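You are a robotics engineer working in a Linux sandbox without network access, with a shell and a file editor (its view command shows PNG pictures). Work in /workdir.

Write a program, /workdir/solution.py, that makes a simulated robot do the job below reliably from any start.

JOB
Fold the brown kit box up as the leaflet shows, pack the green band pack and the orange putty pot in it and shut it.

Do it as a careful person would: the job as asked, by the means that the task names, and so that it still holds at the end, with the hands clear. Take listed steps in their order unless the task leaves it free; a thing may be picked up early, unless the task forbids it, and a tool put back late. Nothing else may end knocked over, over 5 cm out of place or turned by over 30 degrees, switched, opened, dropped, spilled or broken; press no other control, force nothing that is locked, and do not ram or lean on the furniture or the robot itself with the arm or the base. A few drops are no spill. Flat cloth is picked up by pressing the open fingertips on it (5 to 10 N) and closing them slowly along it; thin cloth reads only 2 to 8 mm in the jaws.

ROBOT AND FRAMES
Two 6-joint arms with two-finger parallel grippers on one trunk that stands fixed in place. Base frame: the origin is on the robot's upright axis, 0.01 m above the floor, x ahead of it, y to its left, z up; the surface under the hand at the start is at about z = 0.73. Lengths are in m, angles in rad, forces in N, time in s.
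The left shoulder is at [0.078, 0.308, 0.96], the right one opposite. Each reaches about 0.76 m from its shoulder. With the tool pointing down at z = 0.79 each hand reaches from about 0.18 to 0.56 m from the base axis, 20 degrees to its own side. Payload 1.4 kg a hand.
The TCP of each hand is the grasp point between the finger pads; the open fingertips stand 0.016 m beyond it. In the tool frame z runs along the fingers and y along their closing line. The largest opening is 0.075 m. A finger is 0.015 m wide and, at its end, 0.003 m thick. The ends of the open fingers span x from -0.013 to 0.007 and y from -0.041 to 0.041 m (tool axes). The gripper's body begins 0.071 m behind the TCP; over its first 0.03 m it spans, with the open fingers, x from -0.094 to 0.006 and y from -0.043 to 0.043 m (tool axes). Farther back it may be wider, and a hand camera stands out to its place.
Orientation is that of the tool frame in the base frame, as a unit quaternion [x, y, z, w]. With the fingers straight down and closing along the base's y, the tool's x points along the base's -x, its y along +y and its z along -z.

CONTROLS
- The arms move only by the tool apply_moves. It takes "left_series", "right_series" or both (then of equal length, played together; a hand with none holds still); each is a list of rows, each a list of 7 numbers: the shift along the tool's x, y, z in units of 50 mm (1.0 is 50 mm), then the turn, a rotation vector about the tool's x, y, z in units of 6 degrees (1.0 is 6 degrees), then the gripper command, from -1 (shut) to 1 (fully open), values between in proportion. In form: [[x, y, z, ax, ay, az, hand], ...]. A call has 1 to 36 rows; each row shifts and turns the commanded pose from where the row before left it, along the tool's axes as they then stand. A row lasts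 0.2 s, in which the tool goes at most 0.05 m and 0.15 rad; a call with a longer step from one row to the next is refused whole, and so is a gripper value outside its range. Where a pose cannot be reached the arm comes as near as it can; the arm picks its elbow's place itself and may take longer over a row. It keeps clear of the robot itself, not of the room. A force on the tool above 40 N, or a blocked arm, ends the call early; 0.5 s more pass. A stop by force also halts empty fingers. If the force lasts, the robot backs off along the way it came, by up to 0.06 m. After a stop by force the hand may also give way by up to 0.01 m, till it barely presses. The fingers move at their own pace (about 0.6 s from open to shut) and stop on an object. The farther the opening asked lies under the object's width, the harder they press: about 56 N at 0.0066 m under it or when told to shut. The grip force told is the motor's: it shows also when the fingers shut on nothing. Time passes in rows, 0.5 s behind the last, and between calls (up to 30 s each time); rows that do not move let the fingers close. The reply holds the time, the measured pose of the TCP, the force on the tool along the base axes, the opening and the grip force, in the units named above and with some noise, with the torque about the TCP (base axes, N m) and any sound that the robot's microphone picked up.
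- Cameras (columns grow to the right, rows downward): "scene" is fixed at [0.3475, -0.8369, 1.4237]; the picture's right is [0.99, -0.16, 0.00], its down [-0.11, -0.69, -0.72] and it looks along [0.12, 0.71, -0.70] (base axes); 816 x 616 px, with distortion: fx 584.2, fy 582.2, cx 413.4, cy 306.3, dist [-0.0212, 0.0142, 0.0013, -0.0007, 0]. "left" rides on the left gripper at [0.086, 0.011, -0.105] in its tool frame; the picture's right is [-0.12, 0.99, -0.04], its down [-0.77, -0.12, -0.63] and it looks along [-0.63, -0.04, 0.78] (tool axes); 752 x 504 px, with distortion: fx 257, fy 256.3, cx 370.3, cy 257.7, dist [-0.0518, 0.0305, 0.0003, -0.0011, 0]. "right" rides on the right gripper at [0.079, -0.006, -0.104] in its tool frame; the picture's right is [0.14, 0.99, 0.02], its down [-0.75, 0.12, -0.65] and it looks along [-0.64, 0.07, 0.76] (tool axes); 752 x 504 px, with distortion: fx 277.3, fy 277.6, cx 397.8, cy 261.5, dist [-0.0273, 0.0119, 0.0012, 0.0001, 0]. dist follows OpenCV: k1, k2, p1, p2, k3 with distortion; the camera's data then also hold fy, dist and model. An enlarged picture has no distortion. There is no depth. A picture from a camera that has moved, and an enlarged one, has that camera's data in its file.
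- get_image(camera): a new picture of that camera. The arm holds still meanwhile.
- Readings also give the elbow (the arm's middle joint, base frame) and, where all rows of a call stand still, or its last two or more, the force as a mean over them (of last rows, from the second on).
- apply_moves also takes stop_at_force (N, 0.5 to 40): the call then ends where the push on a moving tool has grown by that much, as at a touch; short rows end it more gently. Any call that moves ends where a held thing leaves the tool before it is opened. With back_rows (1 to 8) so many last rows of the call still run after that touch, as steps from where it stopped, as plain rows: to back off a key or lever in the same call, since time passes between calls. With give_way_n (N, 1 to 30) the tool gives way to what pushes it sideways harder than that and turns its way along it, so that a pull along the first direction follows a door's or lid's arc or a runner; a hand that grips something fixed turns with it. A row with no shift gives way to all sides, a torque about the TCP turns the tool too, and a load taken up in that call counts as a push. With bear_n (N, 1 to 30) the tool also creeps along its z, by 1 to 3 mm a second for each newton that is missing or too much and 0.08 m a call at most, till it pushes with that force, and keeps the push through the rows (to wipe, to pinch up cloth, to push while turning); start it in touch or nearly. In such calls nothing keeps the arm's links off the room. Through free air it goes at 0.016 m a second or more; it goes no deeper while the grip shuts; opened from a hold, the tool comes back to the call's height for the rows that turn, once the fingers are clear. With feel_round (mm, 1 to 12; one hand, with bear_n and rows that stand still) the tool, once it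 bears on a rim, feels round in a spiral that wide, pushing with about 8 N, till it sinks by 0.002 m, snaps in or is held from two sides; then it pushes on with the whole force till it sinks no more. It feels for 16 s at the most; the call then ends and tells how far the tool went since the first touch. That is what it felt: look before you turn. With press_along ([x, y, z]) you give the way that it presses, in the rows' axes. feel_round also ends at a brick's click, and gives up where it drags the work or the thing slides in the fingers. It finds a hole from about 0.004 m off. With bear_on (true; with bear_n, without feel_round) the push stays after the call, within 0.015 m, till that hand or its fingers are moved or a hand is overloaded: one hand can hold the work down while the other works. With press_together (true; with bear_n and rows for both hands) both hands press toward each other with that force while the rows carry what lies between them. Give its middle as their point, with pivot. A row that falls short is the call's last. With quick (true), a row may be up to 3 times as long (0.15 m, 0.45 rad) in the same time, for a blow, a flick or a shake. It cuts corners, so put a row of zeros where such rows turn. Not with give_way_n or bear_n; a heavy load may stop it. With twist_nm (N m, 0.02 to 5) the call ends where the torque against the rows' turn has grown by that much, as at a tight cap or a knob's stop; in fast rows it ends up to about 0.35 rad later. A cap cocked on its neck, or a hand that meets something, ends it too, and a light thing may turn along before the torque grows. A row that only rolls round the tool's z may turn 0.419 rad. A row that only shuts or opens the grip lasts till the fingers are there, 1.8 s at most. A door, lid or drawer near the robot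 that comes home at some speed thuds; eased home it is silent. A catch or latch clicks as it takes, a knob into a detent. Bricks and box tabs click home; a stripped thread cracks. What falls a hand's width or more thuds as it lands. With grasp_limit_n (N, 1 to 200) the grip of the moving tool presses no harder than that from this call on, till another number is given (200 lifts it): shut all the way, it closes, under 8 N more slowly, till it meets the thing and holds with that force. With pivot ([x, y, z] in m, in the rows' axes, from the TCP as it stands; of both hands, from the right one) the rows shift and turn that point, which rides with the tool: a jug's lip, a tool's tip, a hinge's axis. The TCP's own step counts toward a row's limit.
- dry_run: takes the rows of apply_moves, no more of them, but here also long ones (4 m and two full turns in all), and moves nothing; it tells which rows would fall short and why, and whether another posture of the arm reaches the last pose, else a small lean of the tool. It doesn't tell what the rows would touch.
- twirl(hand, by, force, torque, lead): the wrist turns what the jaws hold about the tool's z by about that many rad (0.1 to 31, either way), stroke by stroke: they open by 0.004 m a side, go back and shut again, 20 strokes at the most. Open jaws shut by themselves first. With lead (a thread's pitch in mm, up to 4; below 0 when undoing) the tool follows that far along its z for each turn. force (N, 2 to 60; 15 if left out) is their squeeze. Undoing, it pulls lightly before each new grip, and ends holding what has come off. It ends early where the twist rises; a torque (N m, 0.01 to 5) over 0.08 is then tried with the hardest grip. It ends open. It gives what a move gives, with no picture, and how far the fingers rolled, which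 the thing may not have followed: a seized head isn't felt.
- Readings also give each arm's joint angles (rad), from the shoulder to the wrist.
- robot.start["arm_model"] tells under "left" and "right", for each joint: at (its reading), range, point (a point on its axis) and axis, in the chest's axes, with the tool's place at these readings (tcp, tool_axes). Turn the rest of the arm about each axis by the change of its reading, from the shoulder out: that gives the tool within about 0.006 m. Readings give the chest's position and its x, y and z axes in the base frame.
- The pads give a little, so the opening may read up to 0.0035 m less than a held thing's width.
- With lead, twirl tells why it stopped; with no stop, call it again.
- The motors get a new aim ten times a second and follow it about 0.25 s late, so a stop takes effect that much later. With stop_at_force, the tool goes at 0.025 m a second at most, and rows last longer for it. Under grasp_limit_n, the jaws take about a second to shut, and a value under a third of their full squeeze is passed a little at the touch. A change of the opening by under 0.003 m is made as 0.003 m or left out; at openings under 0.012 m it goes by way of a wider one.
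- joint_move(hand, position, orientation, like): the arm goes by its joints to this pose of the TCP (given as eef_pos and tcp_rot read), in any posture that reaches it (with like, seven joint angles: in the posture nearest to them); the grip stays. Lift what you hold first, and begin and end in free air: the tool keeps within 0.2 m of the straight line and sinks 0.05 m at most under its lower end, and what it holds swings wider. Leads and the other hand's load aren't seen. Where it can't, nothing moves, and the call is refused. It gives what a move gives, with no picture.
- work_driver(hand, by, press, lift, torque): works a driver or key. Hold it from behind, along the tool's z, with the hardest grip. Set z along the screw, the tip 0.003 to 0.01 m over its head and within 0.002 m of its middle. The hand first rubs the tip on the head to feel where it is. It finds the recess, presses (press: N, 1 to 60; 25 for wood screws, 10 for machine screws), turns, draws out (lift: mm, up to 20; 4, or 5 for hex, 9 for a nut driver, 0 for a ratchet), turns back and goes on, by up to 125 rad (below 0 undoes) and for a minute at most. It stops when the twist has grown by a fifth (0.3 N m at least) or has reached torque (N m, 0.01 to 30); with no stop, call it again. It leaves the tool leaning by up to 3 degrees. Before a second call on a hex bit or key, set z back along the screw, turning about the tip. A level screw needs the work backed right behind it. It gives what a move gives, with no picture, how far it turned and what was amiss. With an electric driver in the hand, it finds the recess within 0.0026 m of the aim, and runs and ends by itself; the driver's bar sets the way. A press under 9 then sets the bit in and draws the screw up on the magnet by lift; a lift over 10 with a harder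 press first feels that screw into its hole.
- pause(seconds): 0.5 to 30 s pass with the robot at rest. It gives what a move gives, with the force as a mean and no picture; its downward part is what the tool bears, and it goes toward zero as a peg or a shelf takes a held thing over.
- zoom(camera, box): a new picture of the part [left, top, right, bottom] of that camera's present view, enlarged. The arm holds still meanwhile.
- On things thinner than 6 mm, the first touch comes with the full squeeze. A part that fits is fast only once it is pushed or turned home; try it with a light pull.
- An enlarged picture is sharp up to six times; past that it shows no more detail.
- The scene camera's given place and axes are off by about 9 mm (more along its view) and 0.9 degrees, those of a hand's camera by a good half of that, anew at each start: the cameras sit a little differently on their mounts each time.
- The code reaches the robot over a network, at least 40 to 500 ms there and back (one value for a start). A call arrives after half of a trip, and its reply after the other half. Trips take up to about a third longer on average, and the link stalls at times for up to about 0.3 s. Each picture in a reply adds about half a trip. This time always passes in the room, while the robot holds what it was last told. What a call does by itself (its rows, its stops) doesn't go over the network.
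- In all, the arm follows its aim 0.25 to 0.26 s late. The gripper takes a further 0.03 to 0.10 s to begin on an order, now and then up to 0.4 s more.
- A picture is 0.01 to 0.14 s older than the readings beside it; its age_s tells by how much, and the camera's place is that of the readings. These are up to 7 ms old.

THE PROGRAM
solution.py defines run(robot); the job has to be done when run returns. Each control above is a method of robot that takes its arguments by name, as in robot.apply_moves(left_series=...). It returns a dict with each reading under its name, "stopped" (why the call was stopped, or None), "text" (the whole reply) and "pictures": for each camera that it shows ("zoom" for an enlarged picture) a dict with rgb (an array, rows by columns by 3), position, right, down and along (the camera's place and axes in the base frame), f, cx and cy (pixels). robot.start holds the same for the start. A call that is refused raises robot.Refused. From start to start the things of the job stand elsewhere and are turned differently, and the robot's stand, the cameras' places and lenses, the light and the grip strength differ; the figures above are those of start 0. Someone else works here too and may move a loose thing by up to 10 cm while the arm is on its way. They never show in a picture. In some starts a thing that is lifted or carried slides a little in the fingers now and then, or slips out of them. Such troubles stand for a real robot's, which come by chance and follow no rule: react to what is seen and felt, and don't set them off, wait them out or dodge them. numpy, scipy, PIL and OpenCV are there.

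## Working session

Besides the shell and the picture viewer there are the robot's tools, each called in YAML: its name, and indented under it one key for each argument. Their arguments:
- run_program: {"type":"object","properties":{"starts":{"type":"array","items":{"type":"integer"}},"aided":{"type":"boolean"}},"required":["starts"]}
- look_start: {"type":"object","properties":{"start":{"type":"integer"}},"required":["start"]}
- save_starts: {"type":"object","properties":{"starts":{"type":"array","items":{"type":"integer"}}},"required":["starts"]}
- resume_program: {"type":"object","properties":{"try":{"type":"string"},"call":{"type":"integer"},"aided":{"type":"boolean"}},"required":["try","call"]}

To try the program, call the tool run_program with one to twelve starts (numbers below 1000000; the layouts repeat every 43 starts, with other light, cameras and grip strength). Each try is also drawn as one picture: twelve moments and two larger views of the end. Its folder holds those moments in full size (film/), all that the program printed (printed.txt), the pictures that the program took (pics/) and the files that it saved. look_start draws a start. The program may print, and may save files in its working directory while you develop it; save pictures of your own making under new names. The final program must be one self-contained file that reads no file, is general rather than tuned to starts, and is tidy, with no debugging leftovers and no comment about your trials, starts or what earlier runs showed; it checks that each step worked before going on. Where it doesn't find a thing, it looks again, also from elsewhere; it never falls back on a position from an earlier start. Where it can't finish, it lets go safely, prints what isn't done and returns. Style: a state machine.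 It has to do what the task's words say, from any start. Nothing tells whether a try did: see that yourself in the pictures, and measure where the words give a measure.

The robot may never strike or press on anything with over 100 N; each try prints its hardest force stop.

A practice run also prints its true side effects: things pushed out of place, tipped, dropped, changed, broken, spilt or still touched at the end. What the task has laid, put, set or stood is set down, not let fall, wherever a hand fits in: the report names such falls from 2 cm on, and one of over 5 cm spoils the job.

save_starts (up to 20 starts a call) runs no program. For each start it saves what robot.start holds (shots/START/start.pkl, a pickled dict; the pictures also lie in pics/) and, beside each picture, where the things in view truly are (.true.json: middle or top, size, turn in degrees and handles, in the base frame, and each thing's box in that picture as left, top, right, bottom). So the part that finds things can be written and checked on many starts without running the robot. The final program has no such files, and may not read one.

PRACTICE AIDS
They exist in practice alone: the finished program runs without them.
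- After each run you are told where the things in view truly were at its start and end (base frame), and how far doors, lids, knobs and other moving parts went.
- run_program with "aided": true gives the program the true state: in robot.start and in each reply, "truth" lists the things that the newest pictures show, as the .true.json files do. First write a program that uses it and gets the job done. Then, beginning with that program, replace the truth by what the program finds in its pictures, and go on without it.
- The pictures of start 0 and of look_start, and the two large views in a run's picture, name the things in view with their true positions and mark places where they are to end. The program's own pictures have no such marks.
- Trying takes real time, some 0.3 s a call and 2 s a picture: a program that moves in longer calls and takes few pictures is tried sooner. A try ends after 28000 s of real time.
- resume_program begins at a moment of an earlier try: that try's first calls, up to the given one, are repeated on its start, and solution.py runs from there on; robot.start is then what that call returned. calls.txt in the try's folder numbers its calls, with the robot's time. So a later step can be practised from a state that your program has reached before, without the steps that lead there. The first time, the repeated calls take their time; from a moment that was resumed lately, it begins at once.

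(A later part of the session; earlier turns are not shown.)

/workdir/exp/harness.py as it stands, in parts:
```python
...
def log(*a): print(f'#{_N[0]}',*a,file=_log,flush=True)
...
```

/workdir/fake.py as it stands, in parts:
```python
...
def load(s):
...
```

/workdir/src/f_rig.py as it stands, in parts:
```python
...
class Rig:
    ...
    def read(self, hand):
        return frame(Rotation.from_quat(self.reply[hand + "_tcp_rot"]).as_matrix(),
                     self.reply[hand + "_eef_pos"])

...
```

```bash
cd /workdir && for s in 1 7 12 6 4 8 9 10; do echo == $s; grep -E "Clasp|Roll| A front|TROUBLE|click|Unroll" runs/081_start$s/log.txt | grep -v rehearsed | sed -E 's/front=|rim=|inner=|planned |near=|far=|nfe=|ffe=//g; s/TEXT.*click.*/CLICK/; s/ left inner//' | tr '\n' '|' | cut -c1-1500; echo; done; echo; for s in 13 2; do awk '/A front=(89|90) rim=4[0-9] inner=1[12]/{f=1} f&&/ tip /{print} /TROUBLE/{if(f)exit}' runs/081_start$s/log.txt | sed -E 's/ +/ /g' | cut -c1-150; echo; done
```

```text
== 1
#212 TROUBLE the hands have no room for the next step|#316 Clasp at9 f1 p0 g0 Hold right [-28.  60.] lean [-23. -35.] x [-0.9  0.4]|#316 Roll at9 f1 p0 g0 Hold right [   7. -126.] lean [ 1. -1.] x [0.3 0.9]|#334 A 73 55 20 81 85 86|#343 A 92 50 44 84 83 118 102|#356 A 89 48 100 86 86 89 89|#359 A 90 50 113 87 87 90 90|#375 A 90 60 120|#379 A 90 65 115|#384 A 90 73 108|#389 A 90 79 102|#390 CLICK|#475 TROUBLE the left arm finds no free way|#628 TROUBLE the box does not look as expected|

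== 7
#362 Clasp at25 f1 p13 g0 Hold right [-14.  60.] lean [-11. -29.] x [-0.6  0.7]|#362 Roll at25 f1 p13 g0 Hold right [-28. -34.] lean [-15. -21.] x [ 0.2 -0.9]|#369 A 74 51 18 75 74 85 84|#378 A 93 46 42 82 82 113 116|#392 A 89 46 106 86 86 90 90|#395 A 90 54 122 88 88 90 90|#411 A 90 59 120|#414 CLICK|#415 A 90 80 101|#683 TROUBLE the green band pack is no longer where it was|

== 12
#314 Clasp at5 f1 p4 g0 Hold right [-34.  60.] lean [-19. -35.] x [-0.9  0.4]|#314 Roll at5 f1 p4 g0 Hold right [ -0. -65.] lean [-7. -5.] x [-0.6  0.8]|#321 A 76 50 17 74 69 85 87|#330 A 93 52 33 82 81 116 126|#344 A 89 48 103 86 86 90 90|#347 A 90 54 122 87 87 90 90|#364 A 90 59 120|#368 A 90 72 108|#369 CLICK|

== 6
#286 Clasp at17 f1 p-8 g0 Hold right [-32.  60.] lean [-21. -37.] x [-0.9  0.4]|#286 Roll at17 f1 p-8 g0 Hold right [  17. -157.] lean [-2. -3.] x [-0.9 -0.5]|#307 A 68 56 22 71 84 81|#316 A 93 50 37 81 111 124|#330 A 89 44 103 86 86 89 89|#333 A 90 50 116 87 87 90 90|#347 A 90 60 120|#351 A 90 67 113|#352 CLICK|#635 TROUBLE the orange putty pot is no longer where it was|#695 TROUBLE the green band pack is no longer where it was|#790 TROUBLE the box does not look as expected|#799 TROUBLE the box does not look as expected|#806 TROUBLE the box does not look as expected|#813 TROUBLE the box does not look as expected|#820 TROUBLE the box does not look as expected|#827 TROUBLE the box does not look as expected|#834 TROUBLE the box does not look as expected|#841 TROUBLE the box does not look as expected|

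== 4
#285 Clasp at5 f1 p-16 g0 Hold right [-51.  60.] lean [-17. -40.] x [-1.   0.2]|#285 Roll at5 f1 p-16 g0 Hold right [ -6. -47.] lean [-19. -16.] x [-0.9  0.1]|#292 A 59 70 16 73 67 78 87|#301 A 94 66 18 83 81 130 139|#314 A 91 47 59 86 88 104 110|#329 A 91 44 62 90 92 116 122|#345 A 91 36 72 90 92 117 123|#346 TROUBLE the inner wall jams|#357 Unroll at5 f1 p-25 g0 Hold right [ -3. -65.] lean [-8. -2.] x [-0.7  0.7]|#373 A 0 -0 0 80 79 77 87|#389 Clasp at11 f1 p-18 g0 Hold right [-49.  60.] lean [-14. -40.] x [-1.   0.2]|#389 Roll at11 f1 p-18 g0 Hold right [ -3. -65.] lean [-8. -2.] x [-0.7  0.7]|#396 A 60 41 47 75 79 79 87|#406 A 92 39 54 83 82 123 108|#421 A 89 45 110 86 86 90 90|#424 A 90 54 122 88 88 90 90|#427 TROUBLE the right hand's way is barred|#444 Unroll at-6 f1 p-24 g0 Hold right [ -2. -65.] lean [-10.  -6.] x [-0.7  0.7]|#460 A -0 -0 0 80 79 77 88|

== 8
#247 TROUBLE the left arm finds no free way|#388 Clasp at9 f1 p-5 g0 Hold right [-44.  60.] lean [-13. -40.] x [-1.   0.3]|#388 Roll at9 f1 p-5 g0 Hold right [  10. -117.] lean [-2. -3.] x [-0.6  0.8]|#405 A 81 38 15 78 87 89|#413 A 92 38 51 81 81 103 102|#426 A 89 36 103 85 85 89 89|#429 A 90 39 115 86 86 90 90|#445 A 90 48 122|#449 A 90 70 103|#454 A 89 72 101|#459 A 89 72 100|#464 A 89 73 99|#469 TROUBLE the tabs have not clicked|#481 Unroll at7 f-1 p-9 g0 Hold right [-19. -44.] lean [  2. -33.] x [-0.8 -0.6]|#499 A -0 5 -5 81 78 77 86|

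== 9
#309 Clasp at25 f1 p-5 g0 Hold right [-22.  60.] lean [-25. -31.] x [-0.8  0.5]|#309 Roll at25 f1 p-5 g0 Hold right [  25. -153.] lean [-1. -2.] x [0.2 1. ]|#326 A 85 32 13 68 89 92|#335 A 97 52 21 77 127 126|#349 A 92 54 41 85 111 115|#363 A 89 51 104 86 86 89 89|#366 A 90 55 122 88 88 90 90|#385 A 90 58 119|#389 A 90 58 119|#394 A 50 32 67|#399 A 42 32 67|#404 A 43 32 67|#409 TROUBLE the tabs have not clicked|#425 Unroll at-4 f1 p-12 g0 Hold right [  1. -65.] lean [-4. -9.] x [-0.7  0.7]|#441 A -0 12 -14 83 74 75 82|#457 Clasp at21 f1 p-8 g0 Hold right [-31.  60.] lean [-21. -37.] x [-0.9  0.4]|#457 Roll at21 f1 p-8 g0 Hold right [  1. -65.] lean [-4. -9.] x [-0.7  0.7]|#464 A 50 43 51 76 74 76 82|#474 A 92 42 54 86 86 129 134|#487 A 93 40 54 83 84 116 123|#501 A 92 39 56 84 84 114 123|#517 A 93 39 56 84 84 122 122|#518 TROUBLE the inner wall jams|#527 Clasp at11 f1 p-7 g0 Hold right [-43.  60.] lean [-16. -40.] x [-0.9  0.3]|#527 Roll at11 f1 p-7 g0 Hold right [  11. -125.] lean [0. 2.] x [0.2 1. ]|#543 A 86 40 45 81 76 89 107|#549 A 93 36 56 82 82 109 118|#562 A 93 37 57 82 83 114 118|#577 A 93 36 59 84 84 121 116|#593 A 93 36 60 84 84 122 118|#594 TROUBLE the inner wall jams|#603 Clasp at12 f1 p-7 g0 Hold right [-35.  60.] lean [-20. -38.] x [-0.9  0.4]|#603 Roll at12 f1 p-7 g0 Hold right [   9. -200.] lean [-2.  1.] x [0.4 0.9]|#618 A 86 40 46 81 76 89 108|#624 A 93 37 54 82 82 112 121|#637 A 93 35 57 82 82 118 117|#651 A 93 36 57 83 83 115 119|#667 A 93 35 60 84 84 120

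== 10
#329 Clasp at22 f1 p-10 g0 Hold right [-47.  60.] lean [-19. -39.] x [-0.9  0.2]|#329 Roll at22 f1 p-10 g0 Hold right [  21. -154.] lean [-1. -3.] x [-1.   0.1]|#348 A 37 26 8 78 80 75|#351 TROUBLE the finger has slipped off the inner wall|#370 Clasp at25 f1 p-17 g0 Hold right [-17.  60.] lean [-25. -37.] x [-0.8  0.5]|#370 Roll at25 f1 p-17 g0 Hold right [  25. -110.] lean [ 3. -4.] x [-0.4  0.9]|#389 A 31 22 6 71 78 80 75|#392 TROUBLE the finger has slipped off the inner wall|#413 Clasp at12 f1 p-8 g0 Hold right [-40.  60.] lean [-21. -39.] x [-0.9  0.2]|#413 Roll at12 f1 p-8 g0 Hold right [  12. -175.] lean [ 2. -2.] x [-1.  -0.3]|#432 A 75 46 14 84 84|#440 A 95 48 29 79 119 116|#454 A 89 37 105 85 89 89|#457 A 89 43 114 86 90 90|#479 A 90 56 120|#483 A 90 70 107|#488 A 90 71 104|#493 A 89 71 103|#498 A 89 72 100|#503 TROUBLE the tabs have not clicked|#525 Unroll at-15 f-1 p-11 g0 Hold right [ -4. -65.] lean [  4. -17.] x [0.5 0.9]|#545 A -0 8 -9 79 78 79 75|


#322 t597.4 right tip [-11.8 61.2 4.2] lag [2.5 2.9 8.8] F [-1.5 -2.7 5.4] gap 0.0 42.0 tilt [-29.2 -34.1]
#323 t601.2 right tip [-25.1 68.8 -2.8] lag [33.8 26.5 36.9] F [-1.3 -1.7 18.5] gap 0.0 41.6 tilt [-27.5 -32.5]
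#330 t612.6 left tip [45.7 80.5 46.6] lag [ -1. -16.9 22.4] F [-0.3 -1.4 28.4] gap 0.0 41.2 tilt [12.6 15.6]
#330 t612.6 right tip [-28.3 65.2 -3.4] lag [33.3 25.5 36.4] F [ 0.2 -1.4 15.5] gap 0.0 41.1 tilt [-27.9 -31.9]
#335 t623.1 left tip [46.7 82.4 46.1] lag [ -0. -15. 21.9] F [-2.1 0.9 27. ] gap 0.0 41.6 tilt [12.5 15.1]
#335 t623.1 right tip [-29.6 66. -3. ] lag [32. 26.3 36.8] F [-1.9 -1.9 16.8] gap 0.0 41.4 tilt [-27.7 -32.3]
#340 t633.7 left tip [47. 83. 46.8] lag [ 0.3 -14.3 22.5] F [ 1. -0. 28.3] gap 0.0 42.1 tilt [12.5 14.9]
#340 t633.7 right tip [-30.6 66.6 -3.3] lag [31. 26.9 36.5] F [-0.3 -1.8 18. ] gap 0.0 40.5 tilt [-27.3 -32.3]
#345 t644.4 left tip [48. 85.5 46.2] lag [ 1.4 -11.9 21.9] F [-1.8 2.3 28.2] gap 0.0 41.6 tilt [12.1 14.6]
#345 t644.4 right tip [-31.7 67.7 -3.2] lag [29.9 28. 36.6] F [-0.3 -2.9 15.7] gap 0.0 42.1 tilt [-26.8 -32.3]

#388 t788.7 right tip [-36.7 60.7 4.4] lag [-0.2 1.3 3.1] F [-1.5 -2.5 6.6] gap 0.0 36.2 tilt [-16.7 -40.3]
#389 t792.0 right tip [-41.7 72.6 -0. ] lag [16.6 28.9 34. ] F [-1.1 -3.8 20.9] gap 0.0 36.0 tilt [-16.4 -39.3]
#397 t804.0 left tip [-19.8 85.8 42.3] lag [ 25.8 -54.9 29.6] F [-1.1 0.1 29.3] gap 0.0 40.5 tilt [-6.1 10.7]
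#397 t804.0 right tip [-42.1 71.1 -0.1] lag [16.7 29. 33.9] F [-1. -3.3 17.6] gap 0.0 36.4 tilt [-16.2 -39.2]
#402 t815.5 left tip [-20.9 84.7 42.2] lag [ 24.6 -56. 29.5] F [ 3.3 -1.3 28.7] gap 0.0 41.2 tilt [-6.1 10.7]
#402 t815.5 right tip [-43.6 71.3 -0.1] lag [15. 29. 33.9] F [-1. -2. 18.8] gap 0.0 35.9 tilt [-15.8 -39.5]
#407 t827.0 left tip [-20. 85.9 42.3] lag [ 25.6 -54.8 29.6] F [-1.9 1.7 28.8] gap 0.0 40.5 tilt [-6.2 10.6]
#407 t827.0 right tip [-43.8 70.2 -0.5] lag [14.9 28. 33.5] F [-0.1 -1.3 19. ] gap 0.0 35.5 tilt [-15.8 -39.5]
#412 t838.7 left tip [-19.7 86. 42.3] lag [ 25.9 -54.7 29.6] F [-2.6 0.8 28.8] gap 0.0 40.9 tilt [-6.2 10.5]
#412 t838.7 right tip [-43.4 70.5 -0. ] lag [15.2 28.2 34. ] F [-0.7 -0.4 19.1] gap 0.0 35.3 tilt [-15.8 -39.5]
```

```bash
cd /workdir && cat > tmp/cl.py <<'EOF'
import sys,re,glob
for r in sys.argv[1:]:
  for d in sorted(glob.glob('/workdir/runs/'+r.replace(':','_start')+('' if ':' in r else '_*'))):
    L=open(d+'/log.txt').read().split('\n');out=[];on=0
    for i,l in enumerate(L):
        m=re.search(r' A front=(\d+) rim=(\d+) inner=(\d+)( near)?',l)
        if m and m[4] and int(m[3])>108 and ' tip ' in L[i-1] and not on: on=1;out.append('\n'+d[14:]+' '+l.split()[0]+' pinch gap '+re.search(r'gap (\S+ \S+)',L[i-1])[1]+' '+re.search(r'tip (\[.*?\])',L[i-1])[1]);n=0
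        if not on: continue
        if m: out.append(f'{m[2]}/{m[3]}={sum(map(int,m.groups()[:3]))}');n+=1
        elif ' tip ' in l and n<3:
            v=[np for np in re.findall(r'\[(.*?)\]',l)];f=lambda s:','.join(f'{float(x):.0f}' for x in s.split())
            out.append(f"\n   {l.split()[2][0]} tip {f(v[0])} lag {f(v[1])} F {f(v[2])} t {f(v[3])}")
        elif ' fit ' in l: out.append('d'+re.search(r' d (\[.*?\] \S+)',l+' d [] 0')[1])
        if 'click' in l or 'TROUBLE' in l: out.append('CLICK' if 'TEXT' in l else 'FAIL');on=0
    print(re.sub(' +',' ',' '.join(out)),end='')
EOF
python3 tmp/cl.py 081 077 073
```

```text
081_start1 #359 pinch gap 16.3 10.7 [10.8 75.2 29.6] 50/113=253 d[-4. 6. -2.] -1 d[-4. 5. -2.] -1 
 r tip -18,59,6 lag 3,2,5 F -2,-1,6 t -23,-36 
 r tip -24,72,-0 lag 27,27,34 F -3,-6,24 t -22,-35 d[-11. -5. 2.] 0 60/120=270 
 l tip 1,87,42 lag 33,-59,30 F 1,-0,32 t -13,5 
 r tip -19,72,-0 lag 27,28,34 F -1,-5,20 t -22,-35 65/115=270 73/108=271 79/102=271 CLICK
081_start12 #347 pinch gap 9.7 17.8 [ 2.5 78.5 30.5] 54/122=266 d[ 3. 1. -5.] -2 d[ 3. 1. -6.] -2 
 r tip -25,62,4 lag 2,4,6 F 0,-2,8 t -19,-36 
 r tip -30,72,-0 lag 24,32,35 F 1,-1,15 t -19,-34 d[ 3. -10. -2.] -1 59/120=269 
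 l tip 3,85,44 lag 37,-56,30 F 4,-2,32 t -11,9 
 r tip -30,72,-1 lag 24,31,34 F 1,-0,14 t -19,-34 72/108=270 CLICK
081_start13 #311 pinch gap 12.8 11.7 [ 9.6 76.6 31.7] 46/122=258 d[ 0. 6. -7.] 0 
 r tip -12,61,4 lag 2,3,9 F -2,-3,5 t -29,-34 
 r tip -25,69,-3 lag 34,26,37 F -1,-2,18 t -28,-32 d[ 4. 5. -0.] 1 58/120=268 
 l tip 46,80,47 lag -1,-17,22 F -0,-1,28 t 13,16 
 r tip -28,65,-3 lag 33,26,36 F 0,-1,16 t -28,-32 68/112=270 71/96=256 67/85=240 59/71=217 FAIL
081_start2 #379 pinch gap 16.3 12.5 [22.2 74. 30.5] 42/116=248 d[0. 0. 1.] -2 d[ 1. -1. 2.] -1 
 r tip -37,61,4 lag -0,1,3 F -2,-2,7 t -17,-40 
 r tip -42,73,-0 lag 17,29,34 F -1,-4,21 t -16,-39 d[ 5. -7. 2.] -1 57/121=268 
 l tip -20,86,42 lag 26,-55,30 F -1,0,29 t -6,11 
 r tip -42,71,-0 lag 17,29,34 F -1,-3,18 t -16,-39 69/110=269 69/109=268 70/108=268 70/107=267 FAIL
081_start4 #424 pinch gap 10.1 14.4 [16.2 76.2 31.4] 54/122=266 d[ 3. 7. -5.] 0 FAIL
081_start6 #333 pinch gap 15.4 11.9 [21.4 72.8 33.5] 50/116=256 d[-5. 6. -3.] 1 d[-5. 6. -3.] 1 
 r tip -23,61,5 lag 3,2,4 F -3,-2,7 t -20,-38 
 r tip -30,72,-1 lag 20,24,32 F 0,-4,18 t -20,-37 d[-9. -3. 2.] 1 60/120=270 
 l tip -29,87,43 lag 12,-52,30 F 2,-0,32 t -5,6 
 r tip -25,69,-1 lag 20,25,31 F 1,-1,18 t -19,-37 67/113=270 CLICK
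081_start7 #395 pinch gap 10.2 10.2 [25.2 78.8 28.3] 54/122=266 d[-6. 4. -2.] 1 
 r tip -16,66,4 lag -1,2,4 F -2,-2,10 t -10,-30 
 r tip -20,72,2 lag 16,25,24 F 0,1,12 t -10,-29 d[-3. 5. -1.] 0 d[-2. 5. -1.] 1 59/120=269 CLICK
081_start8 #429 pinch gap 17.2 13.6 [14.3 75.5 32.9] 39/115=244 d[-1. 4. 5.] 1 
 r tip -41,63,2 lag -2,4,5 F -0,-3,8 t -13,-41 
 r tip -44,75,-0 lag -0,26,26 F -2,-4,20 t -12,-40 d[-2. -3. 5.] 0 d[-2. -3. 5.] 0 48/122=260 
 l tip -36,87,42 lag -13,-39,28 F -1,2,29 t 2,3 
 r tip -38,69,-0 lag -1,26,26 F -1,-3,18 t -11,-40 70/103=263 72/101=262 72/100=261 73/99=261 FAIL
081_start9 #366 pinch gap 9.5 20.3 [32.1 75.6 29. ] 55/122=267 d[-6. -5. -5.] -1 d[-6. -4. -5.] -1 
 r tip -13,60,5 lag 2,2,6 F -3,-2,8 t -25,-32 
 r tip -23,72,-1 lag 27,27,34 F 1,-1,18 t -24,-31 d[-13. -6. -1.] -1 d[-14. -6. -1.] -1 58/119=267 
 l tip 4,123,19 lag 3,-2,3 F 1,2,1 t -9,6 
 r tip -14,65,-1 lag 27,28,33 F 1,-3,18 t -24,-32 58/119=267 32/67=149 32/67=141 32/67=142 FAIL
077_start10 #437 pinch gap 14.8 11.7 [ 9.2 75. 30.9] 44/120=254 d[-5. -7. 4.] 0 d[-5. -8. 2.] -1 
 r tip -36,61,-4 lag -1,2,4 F -0,-2,7 t -16,-40 
 r tip -44,69,-7 lag 4,21,27 F 2,-2,12 t -14,-38 FAIL
077_start13 #315 pinch gap 17.2 12.2 [24.5 73.3 33.4] 43/115=248 d[-1. 0. -3.] -1 
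 r tip -1,60,2 lag 2,4,7 F -3,-2,6 t -30,-30 
 r tip -15,70,-2 lag 36,29,37 F -1,-0,18 t -28,-28 d[ 2. 3. -1.] 1 d[ 2. 3. -1.] 1 57/120=267 CLICK
077_start3 #310 pinch gap 9.3 18.8 [18.9 78.4 30.3] 54/122=266 d[-9. 3. -3.] 0 
 r tip -11,61,5 lag 3,2,6 F -1,-2,6 t -30,-33 
 r tip -22,72,-2 lag 35,30,41 F -2,-2,19 t -28,-32 d[-7. -1. 1.] 0 60/120=270 
 l tip 5,77,46 lag -46,-8,32 F -1,0,31 t 16,16 
 r tip -25,67,-2 lag 35,30,40 F 1,-2,16 t -28,-32 66/113=269 CLICK
077_start7 #544 pinch gap 13.9 10.9 [ 7. 75. 31.3] 42/123=255 d[-4. 10. -6.] -1 FAIL
073_start0 #321 pinch gap 8.7 13.7 [23.2 75.5 28. ] 60/120=270 d[-9. 2. 2.] -1 d[-10. 1. 1.] -1 
 r tip -21,61,3 lag -0,5,5 F -1,-1,7 t -24,-36 
 r tip -32,74,-0 lag 19,27,34 F 3,1,12 t -22,-35 d[-11. -4. 2.] 0 60/119=269 
 l tip -24,87,44 lag 19,-51,27 F 3,-3,32 t -8,4 
 r tip -27,73,-1 lag 20,26,34 F 2,0,14 t -22,-35 71/109=270 CLICK
073_start1 #435 pinch gap 12.5 9.3 [25. 75.6 31.3] 49/123=262 d[-2. -3. 2.] 0 d[-2. -3. 2.] 0 
 r tip -20,62,2 lag 0,4,4 F -2,-2,8 t -22,-37 
 r tip -31,73,-3 lag 18,27,31 F 2,-4,17 t -21,-36 d[-3. -5. 4.] 0 59/120=269 
 l tip -12,89,44 lag 18,-42,24 F 1,-2,33 t -8,2 
 r tip -30,69,-3 lag 19,27,31 F 3,-2,15 t -21,-36 67/113=270 CLICK
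073_start13 #395 pinch gap 12.2 9.9 [17.2 74.5 30.7] 48/122=260 d[ -3. 9. -11.] 1 d[ -3. 9. -11.] 1 
 r tip -33,61,5 lag -0,0,4 F -2,-1,6 t -15,-39 
 r tip -38,70,-1 lag 16,28,32 F 0,0,17 t -14,-38 d[-1. 2. -3.] 0 59/120=269 CLICK
```

```bash
cd /workdir && grep -n "def pressing" -B22 -A32 src/a_geom.py src/c_belief.py | cut -d- -f3- | head -90; grep -n "def hand_parts" -B3 -A30 src/*.py | cut -d- -f3-
```

```text
def arm_parts(hand, pose, gap, joints=None):
    links = link_frames(hand, solve_joints(hand, pose)[0] if joints is None else joints)
    return np.concatenate([apply(pose, hand_parts(gap)), [apply(links[i], p) for i, p in LINK_PARTS]])


def weight_torques(hand, joints):
    links = link_frames(hand, joints)
    points, axes = joint_lines(links)
    torques = np.zeros(6)
    for index, mass, centre in LINK_MASSES:
        lever = apply(links[index], centre) - points
        moment = 9.8 * mass * (lever[:, 0] * axes[:, 1] - lever[:, 1] * axes[:, 0])
        torques[:index + 1] += moment[:index + 1]
    return torques


PLATFORM = ((-0.1, 0.185), (-0.46, 0.46), (0.845, 0.895))
JOINT_STIFFNESS = np.array([290.0, 290, 270, 9.2, 9.2, 9.2])


src/a_geom.py:212:def pressing(hand, pose, force, point=TIP):
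    """The command under which the soft arm, held at this pose, pushes with this force."""
    joints = solve_joints(hand, pose)[0]
    links = link_frames(hand, joints)
    points, axes = joint_lines(links)
    torques = cross(axes, apply(pose, point) - points) @ force
    return forward(hand, joints + torques / JOINT_STIFFNESS) @ inverse(links[-1] @ TOOL_AT_ZERO) @ pose


@functools.lru_cache(200)
src/a_geom.py:167:def hand_parts(gap):
    """Convex pieces of a hand in its tool frame: the fingers from their tips, body and camera."""
    levels = [(16, -4, 3), (-9, -27, 7.5), (-33, -50, 17), (-54, -92, 22), (-63, -92, 22)]
    parts = [np.vstack([block((back, 7), (0, sign * thick), (z,)) * MM + sign * gap / 2 * Y
                        for z, back, thick in pair])
             for pair in zip(levels, levels[1:]) for sign in (-1, 1)]
    parts.append(block((-94, 7), (-45, 45), (-63, -88)) * MM)
    for first in (0, 45):
        parts.append(np.array([heading(a) * 30 + (-44, 0, z)
                               for a in range(first, 360, 90) for z in (-88, -195)]) * MM)
    parts.append(block((-20, 80), (-12, 12), (-112, -126)) * MM)
    parts.append(np.array([(x, y, z) for y in (-22, 22) for x, z in
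                           ((70, -116), (91, -95), (112, -116), (91, -137))]) * MM)
    return np.array(parts)


LINK_PARTS = [(1, block((-15, 55), (-35, 35), (20, 300)) * MM),
              (2, block((-15, 90), (-45, 45), (230, 355)) * MM),
              (2, block((60, 295), (-30, 30), (295, 353)) * MM),
              (3, block((237, 345), (-35, 35), (296, 375)) * MM),
              (3, block((309, 369), (-30, 30), (355, 415)) * MM)]
LINK_MASSES = [(1, 1.5, (0.02, 0, 0.13)), (2, 1.0, (0.14, 0, 0.32)), (3, 0.47, (0.32, 0, 0.38)),
               (4, 0.4, (0.34, 0, 0.33)), (5, 0.6, (0.42, 0, 0.32))]


def arm_parts(hand, pose, gap, joints=None):
    links = link_frames(hand, solve_joints(hand, pose)[0] if joints is None else joints)
    return np.concatenate([apply(pose, hand_parts(gap)), [apply(links[i], p) for i, p in LINK_PARTS]])


def weight_torques(hand, joints):
```

```bash
cd /workdir && grep -ohE " (near|far|n|f|rs|ls|right side|left side)[=: ]+1[3-9][0-9]\.?[0-9]?" runs/*/log.txt runs/*/printed.txt | sed -E 's/.*[=: ]([0-9.]+)$/\1/' | sort -n | tail -12 | tr '\n' ' '; echo; grep -lE " (near|far)=1(4[2-9]|[5-9][0-9])" runs/*/log.txt | tr '\n' ' '; ls old; grep -n "Crease(\|\"near\":" old/* -r | head; for s in 2 4 8 9 10 13; do echo == $s; python3 - <<EOF
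import pickle,glob
last=None;o=[]
for f in sorted(glob.glob('runs/081_start$s/fit*.pkl')):
    T=pickle.load(open(f,'rb'))['truth']
    cur=dict(last or {});cur.update({k:round(T[k]['now']) for k in ('near','far','far back ear','near back ear','far front ear','near front ear','front') if k in T})
    if last and any(abs(cur[k]-last.get(k,0))>1 for k in cur): o.append(f[-7:-4]+':'+','.join(str(cur.get(k,0)) for k in ('near','far','far back ear','near back ear','far front ear','near front ear','front')))
    last=cur
    if cur.get('front',0)>25: break
print(' '.join(o))
EOF
done
```

```text
131.1 131.5 133.4 133.8 135.5 135.7 141.4 148.3 160.2 
runs/022_start0/log.txt g_twist.py
h_twist.py
src_067
src_070
old/src_067/g_strokes.py:12:ROLLED = {"front": 89, "rim": 57, "inner": 122, "near": 88, "far": 88, "near front ear": 90, "far front ear": 90}
old/src_070/g_strokes.py:12:ROLLED = {"front": 89, "rim": 57, "inner": 122, "near": 88, "far": 88, "near front ear": 90, "far front ear": 90}
== 2
047:0,19,0,0,0,0,0 062:0,78,-1,0,-1,0,0 096:14,78,-1,0,-1,0,0 111:79,78,-1,-1,-1,-1,0 140:79,67,83,-1,-1,-1,0 154:79,68,94,-1,-1,-1,0 171:68,68,94,91,-1,-1,0 181:68,78,93,91,-1,-1,0 206:68,73,93,91,77,-1,0 234:68,73,93,93,77,-1,0 245:79,73,93,93,77,-1,0 272:72,73,93,93,77,0,0 296:72,73,93,93,77,79,0 345:72,72,93,93,77,79,40
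== 4
042:18,0,0,0,0,0,0 057:80,0,0,-1,0,-1,0 092:80,15,0,-1,0,-1,0 116:80,78,-1,-1,-1,-1,0 133:80,69,97,-1,-1,-1,0 163:70,69,97,89,-1,-1,0 188:70,67,97,89,88,-1,0 198:80,67,97,89,88,-1,0 222:75,67,97,89,88,67,0 235:75,67,97,89,88,74,0 285:73,67,97,89,87,74,35
== 8
044:0,3,0,0,0,0,0 060:0,77,0,0,0,0,0 095:18,77,0,1,0,0,0 124:81,77,0,-1,0,-1,0 175:80,69,93,-1,0,-1,0 210:74,69,93,88,0,-1,0 220:81,72,93,88,0,-1,0 246:81,70,93,88,90,-1,0 280:74,70,93,88,90,-1,0 291:74,78,93,88,90,-1,0 317:76,78,93,88,89,77,0 378:75,78,93,88,89,77,42
== 9
047:7,0,0,0,0,0,0 060:38,0,0,0,0,0,0 092:83,0,0,-1,0,-1,0 099:90,0,0,-1,0,-1,0 110:83,0,0,-1,0,-1,0 146:83,15,0,-1,1,-1,0 172:83,74,0,-1,0,-1,0 203:83,67,95,-1,0,-1,0 220:74,67,95,90,0,-1,0 246:74,68,95,90,83,-1,0 261:79,68,95,90,83,74,0 309:76,68,94,90,83,74,42
== 10
052:0,14,0,0,0,0,0 083:0,77,0,0,0,0,0 120:12,77,0,0,0,0,0 160:78,77,0,-1,0,-1,0 191:78,67,97,-1,0,-1,0 211:69,67,97,95,0,-1,0 224:69,78,96,95,0,-1,0 252:69,77,96,95,75,-1,0 267:71,77,96,95,75,80,0 271:71,75,96,95,75,80,0 317:71,72,96,95,75,80,41
== 13
045:0,14,0,0,0,0,0 071:0,79,-1,0,-1,0,0 104:15,79,-1,1,-1,0,0 121:80,79,-1,-1,-1,-1,0 150:80,69,88,-1,-1,-1,0 167:71,69,88,93,-1,-1,0 195:71,69,88,93,83,-1,0 210:74,69,87,93,83,78,0 245:81,69,87,93,83,78,0 268:77,69,87,93,83,78,47
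```

```bash
cd /workdir && ./L 081:10 300 392 -v | grep -v stand | cut -c1-210; ./L 081:4 270 293 -v | cut -c1-210; ./L 081:13 390 404 -v | cut -c1-210; grep -n "get_image" runs/081_start10/calls.txt | awk -F: '$1>330 && $1<395' | cut -c1-120
```

```text
/workdir/runs/081_start10
#302 t626.1 right tip [5 -66.1 -0] lag [1.1 3.9 3.9] F [-0.7 -0.4 6.5] gap 0.0 36.3 tilt [-11 -2.6]
#303 t627.5 right tip [1.3 -68.5 -1.2] lag [23.4 28.1 15.9] F [3.7 2.5 13.5] gap 0.0 35.7 tilt [-10.4 -1.4]
#305 fit l 0.83 [379 -152] -1 d [-23 5 9] 1 rim=17~5/26 inner=14~5/8
#308 lowered 4
#309 t642.7 left tip [10.1 117.4 50.5] lag [-2.3 5.2 0.5] F [-4.4 6 -0.4] gap 53.0 1.2 tilt [-13.1 11.1]
#310 drive 76 82 2.7 5 | 98 104 2.1 3 | 120 122 1.5 2 | 138 139 1.3 4
#314 t652.0 left tip [7.1 39.8 88.6] lag [-0.1 3.2 3.8] F [-5.8 8 1.6] gap 53.0 0.2 tilt [-12.6 7.9]
#317 fit l 0.73 [375 -151] -2 d [-26 7 9] 0 front=42/41 rim=25~5/26 inner=8~5/8 CK
#317 roomiest 22.7 1 Grip right far at-0 f-1 p0 g0
#322 fit r 0.73 [386 -158] -3 d [-15 -0 9] -1 
#324 fit r 0.72 [386 -160] -3 d [-15 -2 9] -1 
#325 t694.9 right tip [89.6 0.8 26] lag [-1.9 1 -0.5] F [-0.1 -0.5 -0.4] gap 2.5 45.9 tilt [0.3 0.1]
#326 t696.8 left tip [-151 629.2 233] lag [-0.2 1.9 1.4] F [2 1.4 0.8] gap 53.0 0.0 tilt [-9.3 -8.9]
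#326 t696.8 right tip [96.1 36.2 31.2] lag [0.6 3.2 3.2] F [-5.9 -4.3 0.4] gap 2.3 31.3 tilt [-0.3 -0.3]
#329 fit rs 0.71 [391 -152] 16 d [-19 -1 9] 0 front=43/37
#329 planned Clasp left inner at22 f1 p-10 g0 Hold right [-47 60] lean [-19 -39] x [-0.9 0.2]
#329 planned Roll left inner at22 f1 p-10 g0 Hold right [21 -154] lean [-1 -3] x [-1 0.1]
#331 fit r 0.81 [392 -153] 16 d [-18 -2 9] 0 front=43/37
#337 t712.8 right tip [23.2 -153.2 1.2] lag [1.7 0.9 5.8] F [-2.4 0.8 7.4] gap 0.0 35.6 tilt [-0.5 -2]
#338 t713.8 right tip [23.7 -153.1 -0.6] lag [-11.9 5.3 9.8] F [-4.8 -0.3 17.4] gap 0.0 36.0 tilt [-0.5 -1.9]
#341 fit l 0.71 [379 -140] 16 d [-31 11 10] 0 front=43/37 ffe=81/75
#343 fit l 0.62 [379 -140] 16 d [-31 11 10] 0 front=43/37 ffe=81/75
#346 lowered 3
#347 t734.2 left tip [25.8 93.5 72.2] lag [-0.8 3.9 2.5] F [-3.7 6 0.2] gap 52.1 0.1 tilt [-10 8.4]
#348 A front=37 rim=26 inner=8 far=78 nfe=80 ffe=75
#349 drive 162 153 3.5 8 | 165 152 5.3 12 | 164 149 8.3 17
#351 TROUBLE the finger has slipped off the inner wall
#360 fit lr 0.68 [380 -146] 17 d [-30 7 12] 1 front=36/32 rim=14~5/22 inner=8~5/6 near=77/71 ffe=79/75
#360 item green 1.0 [662 -1 765] 92
#360 item orang 1.0 [657 -119 765] 0
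#360 roomiest 19.9 1 Grip right far at0 f-1 p-0 g0
#363 fit r 0.73 [395 -158] 15 d [-15 -5 12] -1 rim=14~4/22 near=66/71 ffe=68/75
#365 fit r 0.76 [395 -158] 15 d [-15 -5 12] -1 rim=14~4/22 near=66/71 ffe=69/75
#366 t808.3 right tip [91.2 1.6 24.2] lag [-0.2 2.1 -2.5] F [4.4 1.6 -0.1] gap 6.3 1.0 tilt [0.7 1]
#367 t810.1 left tip [37.8 641.7 234.3] lag [1.7 -0.4 2] F [2.6 1.6 2.5] gap 74.9 0.1 tilt [-12.4 -5.3]
#367 t810.1 right tip [88 -24.5 28.7] lag [1.3 3.9 0.8] F [-4.4 -0.7 -0.8] gap 2.3 30.7 tilt [-0.1 1]
#370 fit rs 0.81 [395 -152] -3 d [-13 -3 12] -1 rim=14~4/22 inner=10~4/6 ffe=70/75
#370 planned Clasp left inner at25 f1 p-17 g0 Hold right [-17 60] lean [-25 -37] x [-0.8 0.5]
#370 planned Roll left inner at25 f1 p-17 g0 Hold right [25 -110] lean [3 -4] x [-0.4 0.9]
#373 fit r 0.92 [393 -151] -3 d [-15 -2 13] -1 ffe=70/75
#379 t829.9 right tip [24 -104.5 0] lag [0.2 1.6 4.2] F [0.8 -1.5 8] gap 0.0 38.8 tilt [3 -3.2]
#380 t831.0 right tip [24.2 -106 -1.7] lag [-4.5 17.5 9.4] F [-1.2 0.1 17] gap 0.0 39.0 tilt [3 -2.7]
#382 fit l 0.80 [383 -144] -1 d [-25 5 13] 1 rim=14~4/22 inner=11~4/6
#384 fit l 0.78 [383 -144] -1 d [-25 5 13] 1 rim=14~4/22 inner=11~4/6
#387 lowered 5
#388 t846.8 left tip [25 93.4 73.3] lag [-1.4 4.2 4.8] F [-0.6 0.4 2.3] gap 54.5 0.1 tilt [-16.2 9.9]
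#389 A front=31 rim=22 inner=6 near=71 far=78 nfe=80 ffe=75
#390 drive 162 151 3.5 12 | 163 152 5.9 15 | 164 150 8.3 23
#392 TROUBLE the finger has slipped off the inner wall
/workdir/runs/081_start4
#272 fit l 0.83 [394 -177] -4 d [-2 1 2] 0 rim=15~5/21 inner=9~5/5
#275 lowered 3
#276 t600.1 left tip [2.1 136.9 45.6] lag [-5.1 19.7 -5.2] F [-4.3 6.9 2.7] gap 42.5 1.7 tilt [-17.8 7.5]
#277 drive 76 79 2.7 2 | 95 99 2.4 3 | 115 118 2.0 1 | 134 134 1.7 2 | 140 140 1.7 2
#282 t611.1 left tip [0.8 44.4 86.3] lag [0.6 5.6 2] F [-6.8 8.7 1.3] gap 42.0 0.3 tilt [-17.8 7.7]
#285 fit l 0.68 [396 -177] -4 d [0 1 2] 0 front=36/35 rim=28~5/32 inner=13~5/8 CK
#285 stand [396 -177 -4] -1.4 0
#285 stand [395 -181 5] -3.7 0
#285 stand [395 -181 -5] -1.2 0
#285 stand [395 -181 15] 0.3 0
#285 stand [420 -180 5] -9.1 0
#285 stand [370 -183 5] -0.3 0
#285 stand [395 -210 6] 0.1 0
#285 planned Clasp left inner at5 f1 p-16 g0 Hold right [-51 60] lean [-17 -40] x [-1 0.2]
#285 planned Roll left inner at5 f1 p-16 g0 Hold right [-6 -47] lean [-19 -16] x [-0.9 0.1]
#287 fit l 0.71 [396 -177] -4 d [-0 1 2] 0 rim=28~5/32 inner=13~5/8
#290 lowered 0
#291 t654.0 left tip [12.9 93.7 69.5] lag [5.5 2.7 2.5] F [-0.4 2.1 4] gap 39.8 0.0 tilt [-16.8 13.1]
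#292 A front=59 rim=70 inner=16 near=73 far=67 nfe=78 ffe=87
#293 drive 162 159 3.5 3
/workdir/runs/081_start13
#390 fit l 0.88 [395 -106] 3 d [-3 3 -1] 0 front=12/13 rim=20~5/15 inner=12~5/16 CK
#390 stand [395 -106 3] 7.8 0
#390 planned Push left inner at5 f1 p-3 g48 Hold right [5 -65] lean [-8 -16] x [-0.5 0.9]
#392 fit l 0.83 [395 -106] 3 d [-3 3 -0] 0 rim=19~5/15
#395 lowered 2
#396 t792.4 left tip [14.6 115.4 47.7] lag [-0.7 -0.7 0.6] F [-4.2 3.7 -0.4] gap 48.5 0.1 tilt [-3.7 12.2]
#397 drive 76 85 2.7 10 | 101 108 1.8 4 | 124 127 1.1 2 | 140 141 0.8 2
#401 t801.5 left tip [9.8 38.9 84.5] lag [-1.6 -0.1 1.5] F [-5.9 7.2 -0.7] gap 48.5 0.0 tilt [-3.3 8.1]
#404 fit l 0.80 [396 -106] 4 d [-2 4 -0] 1 front=14/13 rim=23~5/18 inner=11~5/20 near=83/78 CK
#404 stand [396 -106 4] 7.8 0
#404 planned Push left inner at5 f1 p-2 g44 Hold right [5 -65] lean [-8 -16] x [-0.5 0.9]
331:331 706.4 s get_image
340:340 721.3 s get_image
341:341 721.7 s get_image
343:343 727.0 s get_image
348:348 734.4 s get_image
357:357 763.2 s get_image
360:360 778.7 s get_image
362:362 799.7 s get_image
363:363 800.1 s get_image
365:365 805.8 s get_image
369:369 813.3 s get_image
373:373 823.5 s get_image
382:382 838.0 s get_image
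384:384 839.5 s get_image
389:389 846.9 s get_image
```

```bash
cd /workdir && for s in 10 6; do grep -E " fit | felt " runs/081_start$s/log.txt | sed -E 's/ fit (\w+) ([0-9.]+) .* d \[ *([-0-9]+)\. +([-0-9]+)\. +([-0-9]+)\.\] .*/ \1 \2 \3,\4,\5/; s/ fit (\w+) ([0-9.]+) .*/ \1 \2/; s/#[0-9]+ felt /F/; s/ 0\./ ./' | tr '\n' ' ' | cut -c1-2600; echo; echo; done; cat src/c_belief.py | sed -n 1,150p
```

```text
#10 r .91 -7,7,-21 #10 r .92 #10 r .83 #18 l .92 -15,1,-9 #18 l .85 #18 l .88 #24 l .85 -20,3,1 #26 l .71 -22,3,1 F2.2 #37 r .82 -18,4,2 F4.1 #52 r .77 -14,2,1 #56 l .87 -23,7,1 #58 l .81 -23,7,1 F2.7 #68 r .85 -18,3,-0 #70 r .85 -18,2,-0 #83 r .81 -23,3,-0 #88 r .89 -20,-3,0 #93 rs .92 -14,3,2 #97 l .73 -16,3,0 F-0.4 #107 r .76 -29,8,4 #109 r .75 -30,8,5 F1.1 #120 r .76 -34,8,5 #125 r .87 -16,1,6 #127 r .84 -14,-1,6 #132 rs .92 -12,2,6 #135 l .63 -14,4,6 F0.1 #145 r .81 -21,7,7 #147 r .82 -21,7,7 #160 r .69 -24,6,7 #164 l .85 -22,6,7 F2.3 #174 r .74 -12,0,6 #176 r .70 -11,-1,5 #191 r .92 -14,-4,6 #194 r .71 -22,-2,6 #196 r .66 -22,-2,6 #211 r .90 -19,-2,6 #217 r .83 -10,-0,6 #219 r .82 -11,-1,6 #224 rs .68 -21,3,7 #226 r .88 -19,0,6 F4.5 #239 l .54 -22,6,9 #252 l .73 -21,6,9 #254 l .84 -21,5,9 #267 l .79 -23,7,9 #271 r .86 -22,4,9 F-0.1 #280 l .83 -20,6,9 F-0.3 #292 l .81 -22,8,9 #296 r .81 -22,2,9 F1.6 #305 l .83 -23,5,9 #317 l .73 -26,7,9 #322 r .73 -15,-0,9 #324 r .72 -15,-2,9 #329 rs .71 -19,-1,9 #331 r .81 -18,-2,9 F-0.3 #341 l .71 -31,11,10 #343 l .62 -31,11,10 #360 lr .68 -30,7,12 #363 r .73 -15,-5,12 #365 r .76 -15,-5,12 #370 rs .81 -13,-3,12 #373 r .92 -15,-2,13 F1.3 #382 l .80 -25,5,13 #384 l .78 -25,5,13 #403 lr .75 -22,2,13 #406 r .68 -14,-7,13 #408 r .69 -13,-7,13 #413 rs .77 -14,-2,13 #415 r .64 -14,-2,13 F0.9 #425 l .79 -22,-1,13 #427 l .79 -23,-1,14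 #461 r .63 -14,-2,13 #476 l .63 -22,-2,13 #478 l .61 -23,-2,13 #515 lr .68 -20,3,13 #518 r .78 -15,-7,13 #520 r .76 -15,-7,13 #525 rs .85 -14,-6,13 #527 r .74 -15,-5,13 F1.8 #537 l .70 -15,4,13 #539 l .85 -16,4,13 #547 l .81 -24,1,13 #549 l .76 -24,0,13 #561 l .63 -23,3,13 #563 l .69 -23,3,13 #575 l .63 -23,5,13 #582 r .75 -28,2,13 #587 rs .86 -29,1,12 #589 r .80 -23,-2,11 #591 r .79 -21,-3,11 F-0.8 #599 l .62 -24,1,10 #611 l .72 -25,0,10 


#10 r .91 4,-5,-5 #10 r .90 #10 r .89 #17 l .92 -8,-3,-4 #17 l .90 #17 l .89 #23 l .88 -6,-3,-3 F3.1 #33 r .92 -4,-1,-3 F0.5 #45 r .90 -2,-1,-3 #49 l .78 -10,-3,-4 #51 l .80 -11,-3,-4 F3.1 #61 r .86 -10,-1,1 F1.9 #71 r .87 -8,-1,-1 #75 l .88 -10,-2,-0 F-0.0 #84 r .85 -4,-2,0 #86 r .87 -4,-3,0 #98 r .91 -3,-3,0 #103 r .84 -5,-4,1 #108 rs .90 -5,-4,1 #111 l .90 -7,-4,1 F3.0 #121 r .81 -8,-3,2 #134 r .85 -11,-3,1 #138 l .87 -8,-3,1 F2.7 #148 r .78 -7,-3,0 #163 r .78 -9,-5,0 #165 r .87 -10,-5,-1 #180 r .90 -7,-4,-1 #185 r .82 -6,-5,-1 #190 rs .73 -13,-4,-1 #192 r .86 -11,-6,-2 F2.2 #202 l .65 -13,1,-1 #215 l .74 -9,-1,-1 #217 l .68 -9,-1,-1 #231 l .77 -9,-2,-0 #236 r .85 -9,-6,-1 F1.1 #244 l .73 -8,-0,-0 #246 l .77 -8,0,-0 F0.5 #257 l .88 -6,-0,0 #261 r .80 -8,-4,0 #266 rs .81 -5,-4,0 #268 r .80 -6,-4,0 F1.0 #274 l .82 -6,-2,1 #286 l .74 -8,-1,1 #290 r .74 -10,-7,1 #292 r .75 -10,-7,1 F0.3 #300 l .72 -6,-0,1 #302 l .77 -6,0,1 #337 r .70 -5,6,-3 #339 r .74 -5,6,-3 #346 l .74 -9,-3,2 #355 l .70 -6,-4,2 #358 r .80 -6,-4,2 #363 rs .79 -5,-3,2 #368 l .77 -3,-3,3 F-1.5 #377 r .84 -9,-6,3 #379 r .88 -8,-6,3 F-0.0 #389 r .88 -10,-4,3 #391 r .84 -9,-4,3 #404 r .83 -10,-4,3 #408 l .91 -7,-1,3 #410 l .92 -6,0,3 F-2.2 #417 r .79 -9,-5,3 #419 r .79 -8,-5,3 #430 r .90 -9,-6,3 #434 l .68 -7,0,3 #436 l .71 -7,1,3 #441 ls .75 -8,0,3 #445 r .81 -8,-2,3 F0.8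 #453 l .82 -6,-2,4 F-1.4 #464 l .76 -4,-1,4 #466 l .76 -4,-1,4 F-1.0 #478 l .76 -4,-2,4 #480 l .75 -4,-2,4 F-0.9 #491 l .77 -4,-2,4 #495 l .75 -4,2,4 F3.1 #507 r .76 -6,-1,2 #522 r .85 -6,-4,2 #526 l .73 -3,1,2 #528 l .78 -2,1,2 F-0.8 #536 r .82 -10,-5,2 #538 r .84 -10,-5,2 F0.6 #549 r .83 -11,-6,2 #551 r .81 -12,-5,2 #564 r .79 -12,-6,2 #569 r .77 -4,-5,2 #571 r .78 -4,-6,2 #576 rs .83 -6,-3,2 #581 l .64 -6,-0,4 F-2.8 #588 r .76 -11,-4,3 #590 r .79 -11,-4,3 F0.5 #601 r .73 -13,-6,3 #605 l .79 -5,-0,4 #607 l .81 -5,0,4 #613 r .66 -15,-7,4 #615 r .65 -14,-7,4 #627 lr .78 -7,-2,3 #645 lr .79 -4,-1,0 #665 r .76 -4,-1,0 #704 lr .79 -6,-4,-0 #711 r .72 -6,-4,-0 #716 rs .83 -6,-7,0 #745 r .65 -6,-6,0 #750 rs .80 -7,-4,0 #768 l .68 -7,-2,0 #778 r .76 -7,-3,0 #783 rs .81 -7,-3,0 #786 r .66 -8,-3,1 #790 l .24 26,-96,1 #799 lr .25 3,-102,1 #806 lr .20 3,-114,1 #813 lr .27 -4,-89,1 #820 lr .20 0,-78,1 #827 lr .19 3,-118,1 #834 lr .20 9,-119,1 #841 lr .22 1,-96,1 




# ----------------------------------------------------------------------------
# What the robot believes: errors of arms and cameras, the box's place and its folds
# ----------------------------------------------------------------------------

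def twist(values):
    return frame(rodrigues(values[3:]), values[:3])


def twist_columns(rot, point):
    """Base-frame twists of unit shifts along, and turns about, the axes rot through point."""
    out = np.zeros((6, 6))
    out[:3, :3] = out[3:, 3:] = rot
    out[:3, 3:] = np.cross(point, rot.T).T
    return out


class Belief:
    """One Gaussian over all that is not read exactly."""

    def __init__(self, start):
        links = np.tile([0.001] * 3 + [0.005] * 3, (6, 1))
        links[:, 3:] += JOINT_AXES * np.array([0.012, 0.035, 0.04, 0.04, 0.02, 0.05])[:, None]
        links[0, :3] = 0.002
        spreads = {"box": [0.1, 0.1, 0.015, 0.001, 0.001, 1.0],
                   "angles": [0.3] * len(HINGES),
                   "scene": [0.006, 0.006, 0.015, 0.012, 0.012, 0.012]}
        self.mount = {}
        for hand in HANDS:
            spreads[hand + " links"] = links.ravel()
            spreads[hand + " sag"] = [1e-5, 0.002, 0.004, 0.008, 0.008, 1e-5]
            spreads[hand + " gain"] = [0.008, 0.012, 0.015, 0.012, 0.012, 0.008]
            spreads[hand] = [0.004, 0.004, 0.009, 0.008, 0.008, 0.008]
            model = start["arm_model"][hand]
            tool = frame(nearest_rotation(model["tool_axes"]), start[hand + "_eef_pos"])
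            self.mount[hand] = inverse(tool) @ View(hand, start["pictures"][hand]).read
        self.part, at = {}, 0
        for name, values in spreads.items():
            self.part[name] = np.arange(at, at + len(values))
            at += len(values)
        self.mean = np.r_[0.4, -0.15, 0.737, np.zeros(at - 3)]
        self.cov = np.diag(np.concatenate(list(spreads.values())) ** 2)

    def values(self, name):
        return self.mean[self.part[name]]

    @property
    def box(self):
        x, y, z, roll, pitch, yaw = self.values("box")
        return frame(rodrigues([roll, pitch, 0]) @ rodrigues(yaw * Z), (x, y, z))

    @property
    def yaw(self):
        return np.degrees(self.values("box")[5])

    @property
    def stand(self):
        return np.array([*self.values("box")[:2], self.yaw])

    def box_at(self, stand):
        return frame(spin(Z, stand[2]), (*stand[:2], self.values("box")[2]))

    @property
    def angles(self):
        return dict(zip(HINGES, self.values("angles")))

    def index(self, hinge):
        return self.part["angles"][HINGES.index(hinge)]

    def doubt(self, hinge):
        return np.sqrt(self.cov[self.index(hinge), self.index(hinge)])

    def forget(self, index, value, spread):
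        self.mean[index] = value
        self.cov[index, :] = self.cov[:, index] = 0
        self.cov[index, index] = spread ** 2

    def expect(self, hinge, degrees, spread):
        self.forget(self.index(hinge), degrees, spread)

    def expect_box(self, x, y, yaw, spread, turn):
        self.forget(0, x, spread)
        self.forget(1, y, spread)
        self.forget(5, np.radians(yaw), np.radians(turn))

    def loosen_box(self, spread, turn):
        self.expect_box(*self.box[:2, 3], self.yaw, spread, turn)

    def links(self, hand, read):
        """The true link frames when the tool is read at this pose."""
        joints = solve_joints(hand, read)[0]
        joints = (joints + self.values(hand + " sag") * weight_torques(hand, joints)
                  + self.values(hand + " gain") * (joints - JOINT_USUAL))
        errors = self.values(hand + " links").reshape(6, 6)
        out, pose = [], frame(None, SHOULDER[hand])
        for point, axis, angle, error in zip(JOINT_POINTS, JOINT_AXES, joints, errors):
            rot = rodrigues(error[3:]) @ rodrigues(axis * angle)
            pose = pose @ frame(rot, point + error[:3] - rot @ point)
            out.append(pose)
        return out

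    def true_pose(self, hand, read):
        solved = forward(hand, solve_joints(hand, read)[0])
        return self.links(hand, read)[-1] @ TOOL_AT_ZERO @ inverse(solved) @ read

    def read_pose(self, hand, true):
        """The reading at which the tool truly has this pose."""
        read = true
        for _ in range(3):
            read = read @ inverse(self.true_pose(hand, read)) @ true
        return read

    def tool_slopes(self, hand, read):
        """The tool's base-frame twist per unit of each unknown."""
        slopes = np.zeros((6, len(self.mean)))
        columns = [twist_columns(link[:3, :3], apply(link, point))
                   for link, point in zip(self.links(hand, read), JOINT_POINTS)]
        slopes[:, self.part[hand + " links"]] = np.hstack(columns)
        about_axes = np.array([c[:, 3:] @ a for c, a in zip(columns, JOINT_AXES)]).T
        joints = solve_joints(hand, read)[0]
        slopes[:, self.part[hand + " sag"]] = about_axes * weight_torques(hand, joints)
        slopes[:, self.part[hand + " gain"]] = about_axes * (joints - JOINT_USUAL)
        return slopes

    def camera(self, view):
        """A view's true camera pose, and its base-frame twist per unit of each unknown."""
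        if view.name == "scene":
            pose, slopes = view.read, np.zeros((6, len(self.mean)))
        else:
            read = view.read @ inverse(self.mount[view.name])
            pose = self.true_pose(view.name, read) @ self.mount[view.name]
            slopes = self.tool_slopes(view.name, read)
        pose = pose @ twist(self.values(view.name))
        slopes[:, self.part[view.name]] = twist_columns(pose[:3, :3], pose[:3, 3])
        return pose, slopes

    def measure(self, slopes, misses, noise):
        slopes = np.atleast_2d(slopes)
        spread = slopes @ self.cov @ slopes.T + np.eye(len(slopes)) * noise ** 2
        gain = self.cov @ slopes.T @ np.linalg.inv(spread)
        self.mean = self.mean + gain @ np.atleast_1d(misses)
        self.cov = self.cov - gain @ spread @ gain.T


# ----------------------------------------------------------------------------
# Pictures
# ----------------------------------------------------------------------------

def nearest_rotation(axes):
```

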